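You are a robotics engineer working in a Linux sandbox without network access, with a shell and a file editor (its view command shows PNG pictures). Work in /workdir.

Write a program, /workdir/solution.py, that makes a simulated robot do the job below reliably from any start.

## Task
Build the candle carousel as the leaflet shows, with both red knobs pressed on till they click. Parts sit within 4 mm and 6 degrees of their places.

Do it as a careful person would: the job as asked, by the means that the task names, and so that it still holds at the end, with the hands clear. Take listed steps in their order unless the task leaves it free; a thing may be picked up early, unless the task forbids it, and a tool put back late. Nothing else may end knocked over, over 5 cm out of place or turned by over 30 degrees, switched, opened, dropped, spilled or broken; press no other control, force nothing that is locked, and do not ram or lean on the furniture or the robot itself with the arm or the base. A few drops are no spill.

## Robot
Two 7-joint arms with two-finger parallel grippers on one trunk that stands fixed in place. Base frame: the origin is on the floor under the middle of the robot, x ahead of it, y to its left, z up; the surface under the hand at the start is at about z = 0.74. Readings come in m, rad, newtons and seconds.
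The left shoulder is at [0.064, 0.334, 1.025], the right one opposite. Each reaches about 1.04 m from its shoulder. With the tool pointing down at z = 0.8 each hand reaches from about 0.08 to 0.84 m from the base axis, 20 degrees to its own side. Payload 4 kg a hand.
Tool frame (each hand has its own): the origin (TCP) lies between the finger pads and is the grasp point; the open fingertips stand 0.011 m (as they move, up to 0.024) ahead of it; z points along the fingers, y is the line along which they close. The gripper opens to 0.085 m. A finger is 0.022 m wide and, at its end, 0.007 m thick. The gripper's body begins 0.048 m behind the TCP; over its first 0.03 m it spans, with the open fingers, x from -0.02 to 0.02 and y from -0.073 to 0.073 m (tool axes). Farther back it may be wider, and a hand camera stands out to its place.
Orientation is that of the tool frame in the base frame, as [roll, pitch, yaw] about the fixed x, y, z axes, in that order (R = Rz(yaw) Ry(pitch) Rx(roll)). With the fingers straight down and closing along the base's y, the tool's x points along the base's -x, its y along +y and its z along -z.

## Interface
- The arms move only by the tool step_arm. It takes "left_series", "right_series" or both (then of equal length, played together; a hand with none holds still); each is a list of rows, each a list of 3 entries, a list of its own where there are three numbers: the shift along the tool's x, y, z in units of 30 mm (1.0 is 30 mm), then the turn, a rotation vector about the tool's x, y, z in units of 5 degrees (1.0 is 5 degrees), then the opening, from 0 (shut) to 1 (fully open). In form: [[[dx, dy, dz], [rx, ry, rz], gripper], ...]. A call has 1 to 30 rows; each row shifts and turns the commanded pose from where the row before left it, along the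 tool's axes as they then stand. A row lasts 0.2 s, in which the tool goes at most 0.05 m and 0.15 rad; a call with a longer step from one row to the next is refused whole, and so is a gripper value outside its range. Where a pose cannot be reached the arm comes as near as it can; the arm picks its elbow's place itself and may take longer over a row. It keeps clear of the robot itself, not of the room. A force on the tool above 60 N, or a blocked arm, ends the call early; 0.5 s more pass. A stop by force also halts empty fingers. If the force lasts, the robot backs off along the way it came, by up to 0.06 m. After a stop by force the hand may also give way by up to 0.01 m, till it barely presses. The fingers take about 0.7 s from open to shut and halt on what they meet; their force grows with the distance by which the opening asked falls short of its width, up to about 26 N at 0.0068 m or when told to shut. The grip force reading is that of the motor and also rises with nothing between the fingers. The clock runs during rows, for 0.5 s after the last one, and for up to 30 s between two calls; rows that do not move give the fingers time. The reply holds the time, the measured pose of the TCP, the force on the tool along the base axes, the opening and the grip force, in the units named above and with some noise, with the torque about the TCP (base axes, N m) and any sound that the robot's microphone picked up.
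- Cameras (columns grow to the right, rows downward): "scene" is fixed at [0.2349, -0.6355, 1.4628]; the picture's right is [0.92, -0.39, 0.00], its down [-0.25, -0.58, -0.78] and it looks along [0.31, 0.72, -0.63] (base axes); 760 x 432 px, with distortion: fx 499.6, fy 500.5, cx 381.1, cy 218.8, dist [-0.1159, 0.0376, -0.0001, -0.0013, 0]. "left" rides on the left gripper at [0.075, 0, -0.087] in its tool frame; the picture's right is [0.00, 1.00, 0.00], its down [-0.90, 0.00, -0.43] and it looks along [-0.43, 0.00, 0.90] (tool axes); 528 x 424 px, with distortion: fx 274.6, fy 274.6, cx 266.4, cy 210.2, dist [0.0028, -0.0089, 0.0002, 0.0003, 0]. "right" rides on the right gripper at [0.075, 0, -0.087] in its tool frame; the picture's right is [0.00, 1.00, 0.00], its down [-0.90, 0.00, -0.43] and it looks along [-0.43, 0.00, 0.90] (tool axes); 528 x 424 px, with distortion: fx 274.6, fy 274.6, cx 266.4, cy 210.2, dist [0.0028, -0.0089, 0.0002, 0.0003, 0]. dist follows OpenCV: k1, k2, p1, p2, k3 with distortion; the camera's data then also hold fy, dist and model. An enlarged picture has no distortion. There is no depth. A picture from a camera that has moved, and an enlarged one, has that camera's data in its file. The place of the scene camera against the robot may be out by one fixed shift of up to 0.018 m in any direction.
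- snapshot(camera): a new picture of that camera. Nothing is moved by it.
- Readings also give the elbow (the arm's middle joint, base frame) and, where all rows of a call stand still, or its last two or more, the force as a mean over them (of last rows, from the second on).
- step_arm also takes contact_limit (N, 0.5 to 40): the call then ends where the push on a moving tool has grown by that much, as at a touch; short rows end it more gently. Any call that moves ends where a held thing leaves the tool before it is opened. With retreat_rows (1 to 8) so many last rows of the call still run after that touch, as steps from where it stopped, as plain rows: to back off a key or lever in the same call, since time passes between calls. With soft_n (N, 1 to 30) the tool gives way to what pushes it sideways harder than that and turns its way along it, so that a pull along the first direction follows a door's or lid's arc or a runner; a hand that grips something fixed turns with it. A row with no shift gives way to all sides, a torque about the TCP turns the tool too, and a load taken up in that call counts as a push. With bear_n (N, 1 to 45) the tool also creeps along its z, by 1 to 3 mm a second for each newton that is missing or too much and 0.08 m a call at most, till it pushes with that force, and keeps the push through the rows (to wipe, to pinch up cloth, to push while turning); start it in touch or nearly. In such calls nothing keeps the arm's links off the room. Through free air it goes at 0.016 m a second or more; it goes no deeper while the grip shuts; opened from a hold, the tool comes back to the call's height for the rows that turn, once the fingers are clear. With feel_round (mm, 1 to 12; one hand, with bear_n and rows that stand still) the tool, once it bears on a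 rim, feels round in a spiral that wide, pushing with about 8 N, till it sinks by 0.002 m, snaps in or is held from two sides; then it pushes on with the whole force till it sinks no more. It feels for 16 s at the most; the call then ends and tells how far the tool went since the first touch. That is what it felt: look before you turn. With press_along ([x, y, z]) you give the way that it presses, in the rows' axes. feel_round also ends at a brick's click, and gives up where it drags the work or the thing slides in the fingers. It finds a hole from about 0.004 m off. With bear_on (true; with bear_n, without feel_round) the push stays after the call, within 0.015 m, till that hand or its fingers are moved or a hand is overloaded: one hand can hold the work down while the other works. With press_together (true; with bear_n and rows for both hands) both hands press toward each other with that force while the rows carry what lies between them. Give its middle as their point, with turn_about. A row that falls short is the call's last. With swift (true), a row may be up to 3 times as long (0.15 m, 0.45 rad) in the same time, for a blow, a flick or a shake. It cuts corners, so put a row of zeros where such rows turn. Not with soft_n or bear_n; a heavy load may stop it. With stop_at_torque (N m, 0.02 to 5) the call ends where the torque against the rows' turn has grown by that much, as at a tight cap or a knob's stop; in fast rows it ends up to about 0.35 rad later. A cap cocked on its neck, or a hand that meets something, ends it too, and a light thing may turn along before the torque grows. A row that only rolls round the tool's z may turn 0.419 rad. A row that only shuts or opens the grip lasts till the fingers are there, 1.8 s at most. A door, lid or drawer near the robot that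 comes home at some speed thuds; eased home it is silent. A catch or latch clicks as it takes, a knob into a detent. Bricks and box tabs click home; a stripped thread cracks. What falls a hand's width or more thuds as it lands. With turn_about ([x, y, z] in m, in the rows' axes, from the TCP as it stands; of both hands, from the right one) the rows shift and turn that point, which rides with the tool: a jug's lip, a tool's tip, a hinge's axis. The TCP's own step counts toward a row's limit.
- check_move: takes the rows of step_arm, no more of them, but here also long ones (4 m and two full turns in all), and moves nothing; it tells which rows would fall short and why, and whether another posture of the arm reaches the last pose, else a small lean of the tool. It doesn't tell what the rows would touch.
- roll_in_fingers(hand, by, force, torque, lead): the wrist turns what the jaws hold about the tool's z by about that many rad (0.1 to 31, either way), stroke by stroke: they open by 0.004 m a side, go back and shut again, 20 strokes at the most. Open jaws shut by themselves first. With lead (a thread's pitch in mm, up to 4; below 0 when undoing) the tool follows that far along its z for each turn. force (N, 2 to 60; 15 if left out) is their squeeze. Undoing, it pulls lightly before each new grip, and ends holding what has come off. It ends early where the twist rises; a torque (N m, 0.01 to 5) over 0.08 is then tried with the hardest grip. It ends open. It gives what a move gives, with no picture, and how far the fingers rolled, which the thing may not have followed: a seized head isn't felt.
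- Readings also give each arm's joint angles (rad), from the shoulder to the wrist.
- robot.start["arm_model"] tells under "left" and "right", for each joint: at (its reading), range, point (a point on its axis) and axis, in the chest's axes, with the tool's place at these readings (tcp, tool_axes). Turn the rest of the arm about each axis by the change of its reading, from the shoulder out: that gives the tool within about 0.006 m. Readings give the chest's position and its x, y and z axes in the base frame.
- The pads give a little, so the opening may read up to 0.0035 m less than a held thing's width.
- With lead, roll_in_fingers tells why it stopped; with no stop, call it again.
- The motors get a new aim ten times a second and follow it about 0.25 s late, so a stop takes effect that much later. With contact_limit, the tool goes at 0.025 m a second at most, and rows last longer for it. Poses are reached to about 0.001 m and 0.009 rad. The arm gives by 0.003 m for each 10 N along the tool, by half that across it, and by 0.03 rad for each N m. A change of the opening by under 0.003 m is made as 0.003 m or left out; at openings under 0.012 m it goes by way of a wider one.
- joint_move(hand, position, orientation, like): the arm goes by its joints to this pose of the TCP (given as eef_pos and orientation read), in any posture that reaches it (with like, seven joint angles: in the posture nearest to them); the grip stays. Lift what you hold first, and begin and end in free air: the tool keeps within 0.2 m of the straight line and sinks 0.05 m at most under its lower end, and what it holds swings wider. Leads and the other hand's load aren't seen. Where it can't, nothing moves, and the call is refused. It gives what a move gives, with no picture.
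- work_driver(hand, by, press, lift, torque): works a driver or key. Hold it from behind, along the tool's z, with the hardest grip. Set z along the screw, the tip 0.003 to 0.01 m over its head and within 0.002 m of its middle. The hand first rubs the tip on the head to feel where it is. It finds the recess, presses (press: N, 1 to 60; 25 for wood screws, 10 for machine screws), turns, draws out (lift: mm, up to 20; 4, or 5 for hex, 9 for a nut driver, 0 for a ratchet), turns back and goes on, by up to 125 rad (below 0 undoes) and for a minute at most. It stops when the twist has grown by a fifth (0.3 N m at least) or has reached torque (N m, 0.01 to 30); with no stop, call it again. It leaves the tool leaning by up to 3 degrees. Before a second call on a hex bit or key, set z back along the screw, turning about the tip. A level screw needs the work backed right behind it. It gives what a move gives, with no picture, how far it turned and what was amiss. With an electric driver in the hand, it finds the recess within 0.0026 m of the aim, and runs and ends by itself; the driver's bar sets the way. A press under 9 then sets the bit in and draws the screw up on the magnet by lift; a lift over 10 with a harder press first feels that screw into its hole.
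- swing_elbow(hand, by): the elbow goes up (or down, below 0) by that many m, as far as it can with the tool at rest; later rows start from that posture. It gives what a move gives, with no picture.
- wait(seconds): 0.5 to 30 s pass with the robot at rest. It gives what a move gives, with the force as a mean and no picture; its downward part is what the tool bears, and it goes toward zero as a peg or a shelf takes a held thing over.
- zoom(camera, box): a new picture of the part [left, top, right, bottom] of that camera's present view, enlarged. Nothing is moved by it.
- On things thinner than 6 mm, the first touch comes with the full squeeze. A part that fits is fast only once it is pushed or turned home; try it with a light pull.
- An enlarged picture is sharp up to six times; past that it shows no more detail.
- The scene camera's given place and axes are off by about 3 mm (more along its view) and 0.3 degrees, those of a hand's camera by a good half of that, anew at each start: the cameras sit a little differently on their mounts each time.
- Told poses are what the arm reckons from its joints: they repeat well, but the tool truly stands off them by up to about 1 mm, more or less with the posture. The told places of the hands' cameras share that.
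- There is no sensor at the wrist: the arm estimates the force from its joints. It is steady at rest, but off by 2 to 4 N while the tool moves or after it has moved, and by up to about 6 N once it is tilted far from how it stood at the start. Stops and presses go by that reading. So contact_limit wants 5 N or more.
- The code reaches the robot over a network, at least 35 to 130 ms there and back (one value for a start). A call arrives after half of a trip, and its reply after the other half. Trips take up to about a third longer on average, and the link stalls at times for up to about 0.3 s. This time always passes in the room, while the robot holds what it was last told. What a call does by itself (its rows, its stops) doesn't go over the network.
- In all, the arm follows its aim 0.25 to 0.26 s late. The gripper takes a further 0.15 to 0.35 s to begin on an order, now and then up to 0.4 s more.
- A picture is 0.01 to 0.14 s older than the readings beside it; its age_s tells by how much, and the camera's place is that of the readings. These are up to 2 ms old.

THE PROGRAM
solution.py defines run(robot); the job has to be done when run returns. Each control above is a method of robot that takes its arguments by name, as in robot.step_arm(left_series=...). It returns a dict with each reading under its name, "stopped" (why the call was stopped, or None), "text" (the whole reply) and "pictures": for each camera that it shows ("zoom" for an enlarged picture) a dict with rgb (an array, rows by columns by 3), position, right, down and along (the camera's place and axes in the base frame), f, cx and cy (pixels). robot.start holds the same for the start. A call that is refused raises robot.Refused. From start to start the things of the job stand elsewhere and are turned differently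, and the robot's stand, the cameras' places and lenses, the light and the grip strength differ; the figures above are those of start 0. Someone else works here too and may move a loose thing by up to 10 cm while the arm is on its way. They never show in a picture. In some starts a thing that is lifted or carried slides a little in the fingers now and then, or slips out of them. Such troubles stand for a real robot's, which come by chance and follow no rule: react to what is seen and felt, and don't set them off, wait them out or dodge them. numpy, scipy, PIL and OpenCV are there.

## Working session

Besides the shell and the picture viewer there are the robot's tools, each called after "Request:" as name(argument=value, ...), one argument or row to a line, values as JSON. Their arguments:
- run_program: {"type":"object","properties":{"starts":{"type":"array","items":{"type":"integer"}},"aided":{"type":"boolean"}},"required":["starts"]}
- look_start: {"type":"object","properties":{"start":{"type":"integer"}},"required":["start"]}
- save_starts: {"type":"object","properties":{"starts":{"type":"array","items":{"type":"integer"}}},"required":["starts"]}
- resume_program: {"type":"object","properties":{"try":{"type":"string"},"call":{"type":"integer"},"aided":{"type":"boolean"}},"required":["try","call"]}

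Start 0 reads:
clock: 0.0
left_eef_pos: [0.486, 0.3318, 1.0777]
left_orientation: [-3.141, 0.002, 3.14]
left_force: [0.0, 0.0, 0.0]
left_torque: [0.0, 0.0, 0.0]
left_width: 0.0851
left_grasp_force: 0.0
left_joint angles: [0.761, 0.419, 1.173, 1.459, -0.384, 1.515, -2.74]
left_elbow: [0.194, 0.2151, 1.4071]
right_eef_pos: [0.3734, -0.0484, 1.076]
right_orientation: [3.141, 0.0, 3.14]
right_force: [0.0, 0.0, 0.0]
right_torque: [0.0, 0.0, 0.0]
right_width: 0.0851
right_grasp_force: 0.0
right_joint angles: [0.639, 0.271, -0.122, 1.447, 0.033, 1.426, 2.379]
right_elbow: [0.1531, -0.2679, 1.4311]
chest position: [-0.0002, 0.0, 1.0249]
chest axes: [[1.0, -0.0004, 0.0], [0.0004, 1.0, 0.0], [0.0, 0.0, 1.0]]
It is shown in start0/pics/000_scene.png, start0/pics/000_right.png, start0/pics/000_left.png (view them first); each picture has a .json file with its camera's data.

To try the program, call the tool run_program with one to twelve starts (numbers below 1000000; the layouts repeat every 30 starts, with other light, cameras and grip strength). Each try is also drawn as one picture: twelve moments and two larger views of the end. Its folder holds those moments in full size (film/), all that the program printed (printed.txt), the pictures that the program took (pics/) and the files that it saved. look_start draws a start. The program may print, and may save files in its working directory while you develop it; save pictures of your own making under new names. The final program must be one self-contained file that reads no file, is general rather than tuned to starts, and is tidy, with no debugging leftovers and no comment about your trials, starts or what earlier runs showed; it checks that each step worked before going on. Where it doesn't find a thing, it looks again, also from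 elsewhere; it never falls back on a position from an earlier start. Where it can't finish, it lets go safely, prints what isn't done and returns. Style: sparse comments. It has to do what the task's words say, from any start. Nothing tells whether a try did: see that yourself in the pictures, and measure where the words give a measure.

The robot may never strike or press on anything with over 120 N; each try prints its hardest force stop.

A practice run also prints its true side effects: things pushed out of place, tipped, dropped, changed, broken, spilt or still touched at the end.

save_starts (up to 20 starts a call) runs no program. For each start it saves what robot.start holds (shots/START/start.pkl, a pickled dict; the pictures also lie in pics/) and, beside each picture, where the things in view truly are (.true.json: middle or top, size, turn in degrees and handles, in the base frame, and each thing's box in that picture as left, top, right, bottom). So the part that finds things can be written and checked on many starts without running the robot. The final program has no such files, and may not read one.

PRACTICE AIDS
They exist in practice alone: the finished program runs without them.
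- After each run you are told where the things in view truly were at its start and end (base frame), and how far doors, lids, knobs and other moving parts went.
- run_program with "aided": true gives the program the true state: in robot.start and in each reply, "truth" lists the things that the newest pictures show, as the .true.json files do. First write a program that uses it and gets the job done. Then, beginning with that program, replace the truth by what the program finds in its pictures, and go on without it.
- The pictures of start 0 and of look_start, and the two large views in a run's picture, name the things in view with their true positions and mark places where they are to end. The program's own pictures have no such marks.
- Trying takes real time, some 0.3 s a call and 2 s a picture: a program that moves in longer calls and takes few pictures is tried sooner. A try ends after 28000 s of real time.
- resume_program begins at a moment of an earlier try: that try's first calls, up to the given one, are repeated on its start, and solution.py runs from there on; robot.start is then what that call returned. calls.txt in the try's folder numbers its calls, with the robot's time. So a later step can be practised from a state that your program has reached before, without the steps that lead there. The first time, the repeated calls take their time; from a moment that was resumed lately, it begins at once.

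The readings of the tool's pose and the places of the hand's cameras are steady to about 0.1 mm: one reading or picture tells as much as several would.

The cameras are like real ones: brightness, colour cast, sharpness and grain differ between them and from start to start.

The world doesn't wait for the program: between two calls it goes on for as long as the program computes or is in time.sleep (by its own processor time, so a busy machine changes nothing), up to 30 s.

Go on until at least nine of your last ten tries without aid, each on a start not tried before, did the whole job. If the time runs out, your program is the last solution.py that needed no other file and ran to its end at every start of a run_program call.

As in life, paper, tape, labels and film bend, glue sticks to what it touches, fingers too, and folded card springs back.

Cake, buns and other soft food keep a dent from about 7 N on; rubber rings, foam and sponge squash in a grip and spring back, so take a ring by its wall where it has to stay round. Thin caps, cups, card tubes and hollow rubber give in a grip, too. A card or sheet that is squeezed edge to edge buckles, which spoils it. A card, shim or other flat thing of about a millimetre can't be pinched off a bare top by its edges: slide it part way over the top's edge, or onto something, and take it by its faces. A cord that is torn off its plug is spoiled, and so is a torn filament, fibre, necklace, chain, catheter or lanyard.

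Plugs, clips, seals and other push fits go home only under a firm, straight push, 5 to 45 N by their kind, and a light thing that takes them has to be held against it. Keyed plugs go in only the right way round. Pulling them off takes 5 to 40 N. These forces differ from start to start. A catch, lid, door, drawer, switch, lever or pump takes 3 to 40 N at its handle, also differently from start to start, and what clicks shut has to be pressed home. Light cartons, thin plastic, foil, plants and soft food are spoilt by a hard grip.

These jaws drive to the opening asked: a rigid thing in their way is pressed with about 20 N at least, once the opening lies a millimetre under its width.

```bash
cd /workdir; ls -laR . | head -50; cat start0/pics/*.json
```

```text
.:
total 16
drwxr-xr-x  4 agent agent 4096 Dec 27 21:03 .
drwxr-xr-x 22 root  root  4096 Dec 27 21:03 ..
drwxr-xr-x  2 agent agent 4096 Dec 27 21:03 pics
drwxr-xr-x  3 agent agent 4096 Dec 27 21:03 start0

./pics:
total 8
drwxr-xr-x 2 agent agent 4096 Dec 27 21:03 .
drwxr-xr-x 4 agent agent 4096 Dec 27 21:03 ..

./start0:
total 12
drwxr-xr-x 3 agent agent 4096 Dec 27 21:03 .
drwxr-xr-x 4 agent agent 4096 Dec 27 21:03 ..
drwxr-xr-x 2 agent agent 4096 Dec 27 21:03 pics

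./start0/pics:
total 1184
drwxr-xr-x 2 agent agent   4096 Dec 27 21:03 .
drwxr-xr-x 3 agent agent   4096 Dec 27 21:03 ..
-rw-r--r-- 1 agent agent    274 Jan  1  1970 000_left.json
-rw-r--r-- 1 agent agent 330851 Jan  1  1970 000_left.png
-rw-r--r-- 1 agent agent    271 Jan  1  1970 000_right.json
-rw-r--r-- 1 agent agent 375353 Jan  1  1970 000_right.png
-rw-r--r-- 1 agent agent    279 Jan  1  1970 000_scene.json
-rw-r--r-- 1 agent agent 481572 Jan  1  1970 000_scene.png
{"position": [0.4113, 0.3321, 1.1659], "right": [0.0025, 1.0, 0.0007], "down": [0.9021, -0.0025, 0.4316], "along": [0.4316, -0.0004, -0.9021], "f": 274.6, "cx": 266.4, "cy": 210.2, "fy": 274.6, "dist": [0.0028, -0.0089, 0.0002, 0.0003, 0], "model": "radial", "age_s": 0.023}{"position": [0.2983, -0.0486, 1.1634], "right": [0.0025, 1.0, 0.0012], "down": [0.9028, -0.0028, 0.43], "along": [0.43, -0.0001, -0.9028], "f": 274.6, "cx": 266.4, "cy": 210.2, "fy": 274.6, "dist": [0.0028, -0.0089, 0.0002, 0.0003, 0], "model": "radial", "age_s": 0.035}{"position": [0.2349, -0.6355, 1.4628], "right": [0.9192, -0.3937, 0.0], "down": [-0.2471, -0.5769, -0.7785], "along": [0.3065, 0.7156, -0.6276], "f": 499.6, "cx": 381.1, "cy": 218.8, "fy": 500.5, "dist": [-0.1159, 0.0376, -0.0001, -0.0013, 0], "model": "radial", "age_s": 0.054}
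```

View /workdir/start0/pics/000_scene.png

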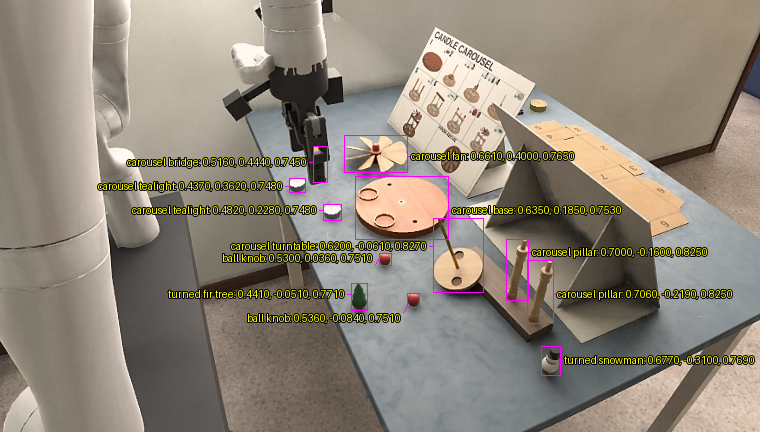

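View /workdir/start0/pics/000_right.png

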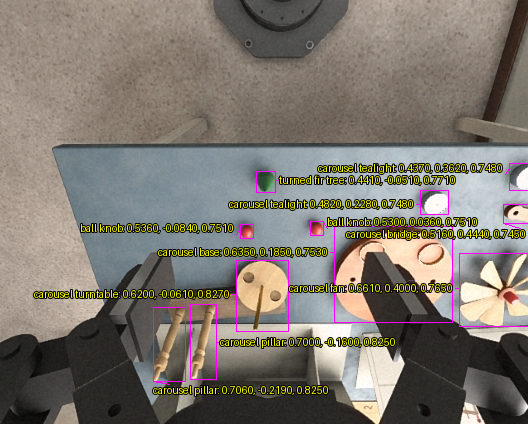

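View /workdir/start0/pics/000_left.png

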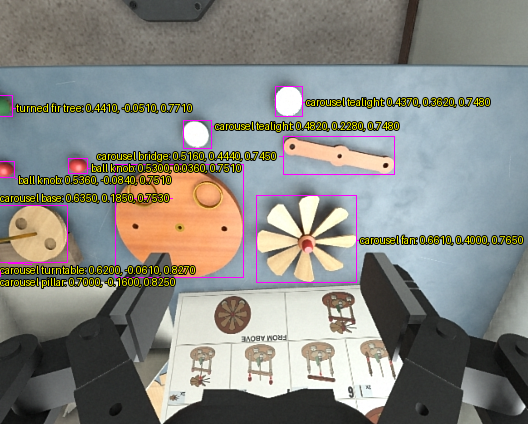

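Request:
save_starts(
  starts=[0,1,2,3,4,5,6,7,8,9,10,11,12,13,14,15,16,17,18,19],
)

```text
shots/0: start.pkl, pics/000_scene.true.json, pics/000_right.true.json, pics/000_left.true.json
shots/1: start.pkl, pics/000_scene.true.json, pics/000_right.true.json, pics/000_left.true.json
shots/2: start.pkl, pics/000_scene.true.json, pics/000_right.true.json, pics/000_left.true.json
shots/3: start.pkl, pics/000_scene.true.json, pics/000_right.true.json, pics/000_left.true.json
shots/4: start.pkl, pics/000_scene.true.json, pics/000_right.true.json, pics/000_left.true.json
shots/5: start.pkl, pics/000_scene.true.json, pics/000_right.true.json, pics/000_left.true.json
shots/6: start.pkl, pics/000_scene.true.json, pics/000_right.true.json, pics/000_left.true.json
shots/7: start.pkl, pics/000_scene.true.json, pics/000_right.true.json, pics/000_left.true.json
shots/8: start.pkl, pics/000_scene.true.json, pics/000_right.true.json, pics/000_left.true.json
shots/9: start.pkl, pics/000_scene.true.json, pics/000_right.true.json, pics/000_left.true.json
shots/10: start.pkl, pics/000_scene.true.json, pics/000_right.true.json, pics/000_left.true.json
shots/11: start.pkl, pics/000_scene.true.json, pics/000_right.true.json, pics/000_left.true.json
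shots/12: start.pkl, pics/000_scene.true.json, pics/000_right.true.json, pics/000_left.true.json
shots/13: start.pkl, pics/000_scene.true.json, pics/000_right.true.json, pics/000_left.true.json
shots/14: start.pkl, pics/000_scene.true.json, pics/000_right.true.json, pics/000_left.true.json
shots/15: start.pkl, pics/000_scene.true.json, pics/000_right.true.json, pics/000_left.true.json
shots/16: start.pkl, pics/000_scene.true.json, pics/000_right.true.json, pics/000_left.true.json
shots/17: start.pkl, pics/000_scene.true.json, pics/000_right.true.json, pics/000_left.true.json
shots/18: start.pkl, pics/000_scene.true.json, pics/000_right.true.json, pics/000_left.true.json
shots/19: start.pkl, pics/000_scene.true.json, pics/000_right.true.json, pics/000_left.true.json
```

```bash
cd /workdir; cat > solution.py <<'E'
import numpy as np
def run(robot):
    s=robot.start
    for k,v in s.items():
        if k not in('pictures',): print(k, v)
    r=robot.zoom(camera="scene", box=[380,20,550,200])
    print(r['text']); print({k:v for k,v in r['pictures']['zoom'].items() if k!='rgb'}, r['pictures']['zoom']['rgb'].shape)
    robot.zoom(camera="scene", box=[520,110,700,250])
    robot.zoom(camera="scene", box=[330,120,490,250])
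    robot.zoom(camera="scene", box=[420,200,590,390])
    robot.zoom(camera="left", box=[150,280,400,424])
    r=robot.zoom(camera="left", box=[100,80,400,300])
    print(r['text']); print({k:v for k,v in r['pictures']['zoom'].items() if k!='rgb'}, r['pictures']['zoom']['rgb'].shape)
E
nproc; free -g; python3 -c "import cv2,scipy,numpy,sys;print(cv2.__version__,scipy.__version__,numpy.__version__,sys.version)"; pip list 2>/dev/null
```

```text
2
               total        used        free      shared  buff/cache   available
Mem:               3           0           3           0           0           3
Swap:              0           0           0
4.12.0 1.16.1 2.3.5 3.13.15 (main, Aug  5 2026, 12:25:43) [GCC 15.3.0]
```

Request:
run_program(
  starts=[0],
  aided=true,
)

```text
start 0: the program ran to its end; ended at 0 s after 6 calls; force stops 0; side effects: none; picture: runs/002_start0/film.png
truly, at the start (base frame, m): carousel base middle [0.635, 0.185, 0.753], turned -92.0 degrees; carousel turntable middle [0.62, -0.061, 0.827], turned 144.0 degrees; turned fir tree middle [0.441, -0.051, 0.771], turned -47.0 degrees; turned snowman middle [0.677, -0.31, 0.769], turned 102.0 degrees; carousel pillar middle [0.7, -0.16, 0.825], turned -84.0 degrees; carousel pillar middle [0.706, -0.219, 0.825], turned -84.0 degrees; carousel bridge middle [0.516, 0.444, 0.745], turned -101.0 degrees; carousel fan middle [0.661, 0.4, 0.765], turned -90.0 degrees; carousel tealight middle [0.482, 0.228, 0.748], turned 108.0 degrees; carousel tealight middle [0.437, 0.362, 0.748], turned 79.0 degrees; ball knob middle [0.536, -0.084, 0.751], turned 133.0 degrees; ball knob middle [0.53, 0.036, 0.751], turned -23.0 degrees
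truly, at the end (base frame, m): carousel base middle [0.635, 0.185, 0.753], turned -92.0 degrees; carousel turntable middle [0.62, -0.061, 0.827], turned 144.0 degrees; turned fir tree middle [0.441, -0.051, 0.771], turned -47.0 degrees; turned snowman middle [0.677, -0.31, 0.769], turned 102.0 degrees; carousel pillar middle [0.7, -0.16, 0.825], turned -84.0 degrees; carousel pillar middle [0.706, -0.219, 0.825], turned -84.0 degrees; carousel bridge middle [0.516, 0.444, 0.745], turned -101.0 degrees; carousel fan middle [0.661, 0.4, 0.765], turned -90.0 degrees; carousel tealight middle [0.482, 0.228, 0.748], turned 108.0 degrees; carousel tealight middle [0.437, 0.362, 0.748], turned 79.0 degrees; ball knob middle [0.536, -0.084, 0.751], turned 133.0 degrees; ball knob middle [0.53, 0.036, 0.751], turned -23.0 degrees
ot_top_z': [0.74, 0.756]}, {'name': 'ball knob', 'centre': [0.536, -0.084, 0.751], 'size': [0.022, 0.022, 0.022], 'yaw': 133.0, 'tilt': 0, 'foot_top_z': [0.74, 0.762]}, {'name': 'ball knob', 'centre': [0.53, 0.036, 0.751], 'size': [0.022, 0.022, 0.022], 'yaw': -23.0, 'tilt': 0, 'foot_top_z': [0.74, 0.762]}]
arm_model {'left': {'at': [0.76009, 0.41801, 1.17216, 1.45875, -0.38467, 1.51529, -2.74017], 'range': [[-3.05433, 3.05433], [-2.19911, 2.19911], [-3.05433, 3.05433], [0.03491, 2.53073], [-3.05433, 3.05433], [-2.04204, 2.04204], [-3.05433, 3.05433]], 'point': [[0.06, 0.33, -0.1284], [0.0637, 0.3339, 0.0], [0.13, 0.2797, 0.1923], [0.1941, 0.2153, 0.3821], [0.3879, 0.291, 0.3684], [0.4854, 0.3322, 0.3627], [0.4856, 0.332, 0.1952]], 'axis': [[0.0, 0.0, -1.0], [0.689, 0.7247, 0.0], [0.2942, -0.2797, 0.9139], [-0.343, 0.8616, 0.3741], [0.9194, 0.3896, -0.0543], [-0.3902, 0.9207, -0.0006], [0.0013, -0.0001, -1.0]], 'slides': [False, False, False, False,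 False, False, False], 'tcp': [0.4858, 0.332, 0.0532], 'tool_axes': [[-1.0, 0.0006, -0.0013], [0.0006, 1.0, -0.0001], [0.0013, -0.0001, -1.0]]}, 'right': {'at': [0.63897, 0.27, -0.12217, 1.4474, 0.03246, 1.42628, 2.37958], 'range': [[-3.05433, 3.05433], [-2.19911, 2.19911], [-3.05433, 3.05433], [0.03491, 2.53073], [-3.05433, 3.05433], [-2.04204, 2.04204], [-3.05433, 3.05433]], 'point': [[0.06, -0.33, -0.1284], [0.0632, -0.3343, 0.0], [0.112, -0.306, 0.2028], [0.1527, -0.2679, 0.4057], [0.2976, -0.1209, 0.3759], [0.3734, -0.0485, 0.3607], [0.3732, -0.0483, 0.1932]], 'axis': [[0.0, 0.0, 1.0], [-0.5963, 0.8028, 0.0], [-0.2141, -0.159, -0.9638], [-0.6862, 0.7267, 0.0325], [-0.7163, -0.6828, 0.144], [-0.69, 0.7239, 0.0004], [0.0002, -0.0003, 1.0]], 'slides': [False, False, False, False, False, False, False], 'tcp': [0.3732, -0.0483, 0.0512], 'tool_axes': [[-1.0, 0.0005, 0.0002], [0.0005, 1.0, 0.0003], [-0.0002, 0.0003, -1.0]]}}
2.33 times; it has an f, cx and cy of its own
{'position': array([ 0.2349, -0.6355,  1.4628]), 'right': array([ 0.9192, -0.3937,  0.    ]), 'down': array([-0.2471, -0.5769, -0.7785]), 'along': array([ 0.3065,  0.7156, -0.6276]), 'f': 1166.5, 'cx': 177.4, 'cy': 478.1, 'age_s': 0.047} (434, 760, 3)
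1.76 times; it has an f, cx and cy of its own
{'position': array([0.4111, 0.3322, 1.1659]), 'right': array([2.2e-03, 1.0e+00, 8.0e-04]), 'down': array([ 0.9022, -0.0022,  0.4315]), 'along': array([ 4.315e-01, -2.000e-04, -9.022e-01]), 'f': 482.5, 'cx': 293.0, 'cy': 248.0, 'age_s': 0.03} (425, 528, 3)
```

```bash
cd /workdir; ls -R runs/002_start0; cat runs/002_start0/printed.txt | cut -c1-3000; cat shots/0/pics/000_scene.true.json; ls shots/0/pics
```

```text
runs/002_start0:
calls.txt
film
film.png
pics
printed.txt
solution.py

runs/002_start0/film:
00_0s.png
01_0s.png
02_0s.png
03_0s.png
04_0s.png
05_0s.png
06_0s.png
07_0s.png
08_0s.png
09_0s.png
10_0s.png
11_0s.png

runs/002_start0/pics:
000_left.json
000_left.png
000_right.json
000_right.png
000_scene.json
000_scene.png
001_zoom.json
001_zoom.png
002_zoom.json
002_zoom.png
003_zoom.json
003_zoom.png
004_zoom.json
004_zoom.png
005_zoom.json
005_zoom.png
006_zoom.json
006_zoom.png
stopped None
text clock: 0.0
left_eef_pos: [0.486, 0.3318, 1.0777]
left_orientation: [-3.141, 0.002, 3.14]
left_force: [0.0, 0.0, 0.0]
left_torque: [0.0, 0.0, 0.0]
left_width: 0.0851
left_grasp_force: 0.0
left_joint angles: [0.761, 0.419, 1.173, 1.459, -0.384, 1.515, -2.74]
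left_elbow: [0.194, 0.2151, 1.4071]
right_eef_pos: [0.3734, -0.0484, 1.076]
right_orientation: [3.141, 0.0, 3.14]
right_force: [0.0, 0.0, 0.0]
right_torque: [0.0, 0.0, 0.0]
right_width: 0.0851
right_grasp_force: 0.0
right_joint angles: [0.639, 0.271, -0.122, 1.447, 0.033, 1.426, 2.379]
right_elbow: [0.1531, -0.2679, 1.4311]
chest position: [-0.0002, 0.0, 1.0249]
chest axes: [[1.0, -0.0004, 0.0], [0.0004, 1.0, 0.0], [0.0, 0.0, 1.0]]
clock 0.0
left_eef_pos [0.486, 0.3318, 1.0777]
left_orientation [-3.141, 0.002, 3.14]
left_force [0.0, 0.0, 0.0]
left_torque [0.0, 0.0, 0.0]
left_width 0.0851
left_grasp_force 0.0
left_joint angles [0.761, 0.419, 1.173, 1.459, -0.384, 1.515, -2.74]
left_elbow [0.194, 0.2151, 1.4071]
right_eef_pos [0.3734, -0.0484, 1.076]
right_orientation [3.141, 0.0, 3.14]
right_force [0.0, 0.0, 0.0]
right_torque [0.0, 0.0, 0.0]
right_width 0.0851
right_grasp_force 0.0
right_joint angles [0.639, 0.271, -0.122, 1.447, 0.033, 1.426, 2.379]
right_elbow [0.1531, -0.2679, 1.4311]
chest position [-0.0002, 0.0, 1.0249]
chest axes [[1.0, -0.0004, 0.0], [0.0004, 1.0, 0.0], [0.0, 0.0, 1.0]]
truth [{'name': 'carousel base', 'centre': [0.635, 0.185, 0.753], 'size': [0.212, 0.212, 0.026], 'yaw': -92.0, 'tilt': 0, 'foot_top_z': [0.74, 0.766]}, {'name': 'carousel turntable', 'centre': [0.62, -0.061, 0.827], 'size': [0.096, 0.096, 0.184], 'yaw': 144.0, 'tilt': 21, 'foot_top_z': [0.716, 0.938]}, {'name': 'turned fir tree', 'centre': [0.441, -0.051, 0.771], 'size': [0.029, 0.029, 0.062], 'yaw': -47.0, 'tilt': 0, 'foot_top_z': [0.74, 0.802]}, {'name': 'turned snowman', 'centre': [0.677, -0.31, 0.769], 'size': [0.027, 0.027, 0.058], 'yaw': 102.0, 'tilt': 0, 'foot_top_z': [0.74, 0.798]}, {'name': 'carousel pillar', 'centre': [0.7, -0.16, 0.825], 'size': [0.019, 0.019, 0.153], 'yaw':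 -84.0, 'tilt': 0, 'foot_top_z': [0.749, 0.901]}, {'name': 'carousel pillar', 'centre': [0.706, -0.219, 0.825], 'size': [0.019, 0.019, 0.153], 'yaw': -84.0, 'tilt': 0, 'foot_top_z': [0.749, 0.901]}, {'name': 'carousel bridge', 'centre': [0.516, 0.444, 0.745], 'size': [0.175, 0.032, 0.01], 'yaw': -101.0, 'tilt': 0, 'foot_top_z': [0.74, 0.75]}, {'name': 'carousel fan', 'centre': [0.661, 0.4, 0.765], 'size': [0.17, 0.17, 0.05], 'yaw': -90.0, 'tilt': 0, 'foot_top_z': [0.74, 0.79]}, {'name': 'carousel tealight', 'centre': [0.482, 0.228, 0.748], 'size': [0.038, 0.038, 0.016], 'yaw': 108.0, 'tilt': 0, 'foot_top_z': [0.74, 0.756]}, {'name': 'carousel tealight', 'centre': [0.437, 0.362, 0.748], 'size': [0.038, 0.038, 0.016], 'yaw': 79.0, 'tilt': 0, 'foot_top_z': [0.74, 0.756]}, {'name': 'ball knob', 'centre': [0.536, -0.084, 0.751], 'size': [0.022, 0.022, 0.022], 'yaw': 133.0, 'tilt': 0, 'foot_top_z': [0.74, 0.762]}, {'name': 'ball knob', 'centre': [0.53, 0.036, 0.751], 'size': [0.022, 0.022, 0.022], 'yaw': -23.0, 'tilt': 0, 'foot_top_z': [0.74, 0.762]}]
arm_model {'left': {'at': [0.76009, 0.41801, 1.17216, 1.45875, -0.38467, 1.51529, -2.74017], 'range': [[-3.05433, 3.05433], [-2.19911, 2.19911], [-3.05433, 3.05433], [0.03491, 2.53073], [-3.05433, 3.05433], [-2.04204, 2.04204], [-3.05433, 3.05433]], 'point': [[0.06, 0.33, -0.1284], [0.0637, 0.3339, 0.0], [0.13, 0.2797, 0.1923], [0.1941, 0.2153, 0.3821], [0.3879, 0.291, 0.3684], [0.4854, 0.3322, 0.3627], [0.4856, 0.332, 0.1952]], 'axis': [[0.0, 0.0, -1.0], [0.689, 0.7247, 0.0], [0.2942, -0.2797, 0.9139], [-0.343, 0.8616, 0.3741], [0.9194, 0.3896, -0.0543], [-0.3902, 0.9207, -0.0006], [0.0013, -0.0001, -1.0]], 'slides': [False, False, False, False, False, False, False], 'tcp': [0.4858, 0.332, 0.0532], 'tool_axes': [[-1.0, 0.0006, -0.0013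], [0.0006, 1.0, -0.0001], [0.0013, -0.0001, -1.0]]}, 'right': {'at': [0.63897, 0.27, -0.12217, 1.4474, 0.03246, 1.42628, 2.37958], 'range': [[-3.05433, 3.05433], [-2.19911, 2.19911], [-3.05433, 3.05433], [0.03491, 2.53073], [-3.05433, 3.05433], [-2.04204, 2.04204], [-3.05433, 3.05433]], 'point': [[0.06, -0.33, -0.1284], [0.0632, -0.3343, 0.0], [0.112, -0.306, 0.2028], [0.1527, -0.2679, 0.4057], [0.2976, -0.1209, 0.3759], [0.3734, -0.0485, 0.3607], [0.3732, -0.0483, 0.1932]], 'axis': [[0.0, 0.0, 1.0], [-0.5963, 0.8028, 0.0], [-0.2141, -0.159, -0.9638], [-0.6862, 0.7267, 0.0325], [-0.7163, -0.6828, 0.144], [-0.69, 0.7239, 0.0004], [0.0002, -0.0003, 1.0]], 'slides': [False, False, False, False, False, False, False], 'tcp': [0.3732, -0.0483, 0.0512], 'tool_axes': [[-1.0, 0.0005, 0.0002], [0.0005, 1.0, 0.0003], [-0.0002, 0.0003, -1.0]]}}
2.33 times; it has an f, cx and cy of its own
{'position': array([ 0.2349, -0.6355,  1.4628]), 'right': array([ 0.9192, -0.3937,  0.    ]), 'down': array([-0.2471, -0.5769, -0.7785]), 'along': array([ 0.3065,  0.7156, -0.6276]), 'f': 1166.5, 'cx': 177.4, 'cy': 478.1, 'age_s': 0.047} (434, 760, 3)
1.76 times; it has an f, cx and cy of its own
{'position': array([0.4111, 0.3322, 1.1659]), 'right': array([2.2e-03, 1.0e+00, 8.0e-04]), 'down': array([ 0.9022, -0.0022,  0.4315]), 'along': array([ 4.315e-01, -2.000e-04, -9.022e-01]), 'f': 482.5, 'cx': 293.0, 'cy': 248.0, 'age_s': 0.03} (425, 528, 3)
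{"time_s": 0.0, "things": [{"name": "carousel base", "centre": [0.635, 0.185, 0.753], "size": [0.212, 0.212, 0.026], "yaw": -92.0, "tilt": 0, "foot_top_z": [0.74, 0.766], "box": [355, 176, 448, 239]}, {"name": "carousel turntable", "centre": [0.62, -0.061, 0.827], "size": [0.096, 0.096, 0.184], "yaw": 144.0, "tilt": 21, "foot_top_z": [0.716, 0.938], "box": [433, 218, 483, 292]}, {"name": "turned fir tree", "centre": [0.441, -0.051, 0.771], "size": [0.029, 0.029, 0.062], "yaw": -47.0, "tilt": 0, "foot_top_z": [0.74, 0.802], "box": [351, 283, 367, 310]}, {"name": "turned snowman", "centre": [0.677, -0.31, 0.769], "size": [0.027, 0.027, 0.058], "yaw": 102.0, "tilt": 0, "foot_top_z": [0.74, 0.798], "box": [541, 346, 560, 375]}, {"name": "carousel pillar", "centre": [0.7, -0.16, 0.825], "size": [0.019, 0.019, 0.153], "yaw": -84.0, "tilt": 0, "foot_top_z": [0.749, 0.901], "box": [506, 239, 528, 300]}, {"name": "carousel pillar", "centre": [0.706, -0.219, 0.825], "size": [0.019, 0.019, 0.153], "yaw": -84.0, "tilt": 0, "foot_top_z": [0.749, 0.901], "box": [527, 260, 553, 323]}, {"name": "carousel bridge", "centre": [0.516, 0.444, 0.745], "size": [0.175, 0.032, 0.01], "yaw": -101.0, "tilt": 0, "foot_top_z": [0.74, 0.75], "box": [313, 146, 327, 182]}, {"name": "carousel fan", "centre": [0.661, 0.4, 0.765], "size": [0.17, 0.17, 0.05], "yaw": -90.0, "tilt": 0, "foot_top_z": [0.74, 0.79], "box": [344, 135, 407, 172]}, {"name": "carousel tealight", "centre": [0.482, 0.228, 0.748], "size": [0.038, 0.038, 0.016], "yaw": 108.0, "tilt": 0, "foot_top_z": [0.74, 0.756], "box": [323, 204, 341, 220]}, {"name": "carousel tealight", "centre": [0.437, 0.362, 0.748], "size": [0.038, 0.038, 0.016], "yaw": 79.0, "tilt": 0, "foot_top_z": [0.74, 0.756], "box": [289, 178, 305, 192]}, {"name": "ball knob",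 "centre": [0.536, -0.084, 0.751], "size": [0.022, 0.022, 0.022], "yaw": 133.0, "tilt": 0, "foot_top_z": [0.74, 0.762], "box": [407, 293, 419, 307]}, {"name": "ball knob", "centre": [0.53, 0.036, 0.751], "size": [0.022, 0.022, 0.022], "yaw": -23.0, "tilt": 0, "foot_top_z": [0.74, 0.762], "box": [379, 253, 391, 265]}]}000_left.json
000_left.png
000_left.true.json
000_right.json
000_right.png
000_right.true.json
000_scene.json
000_scene.png
000_scene.true.json
```

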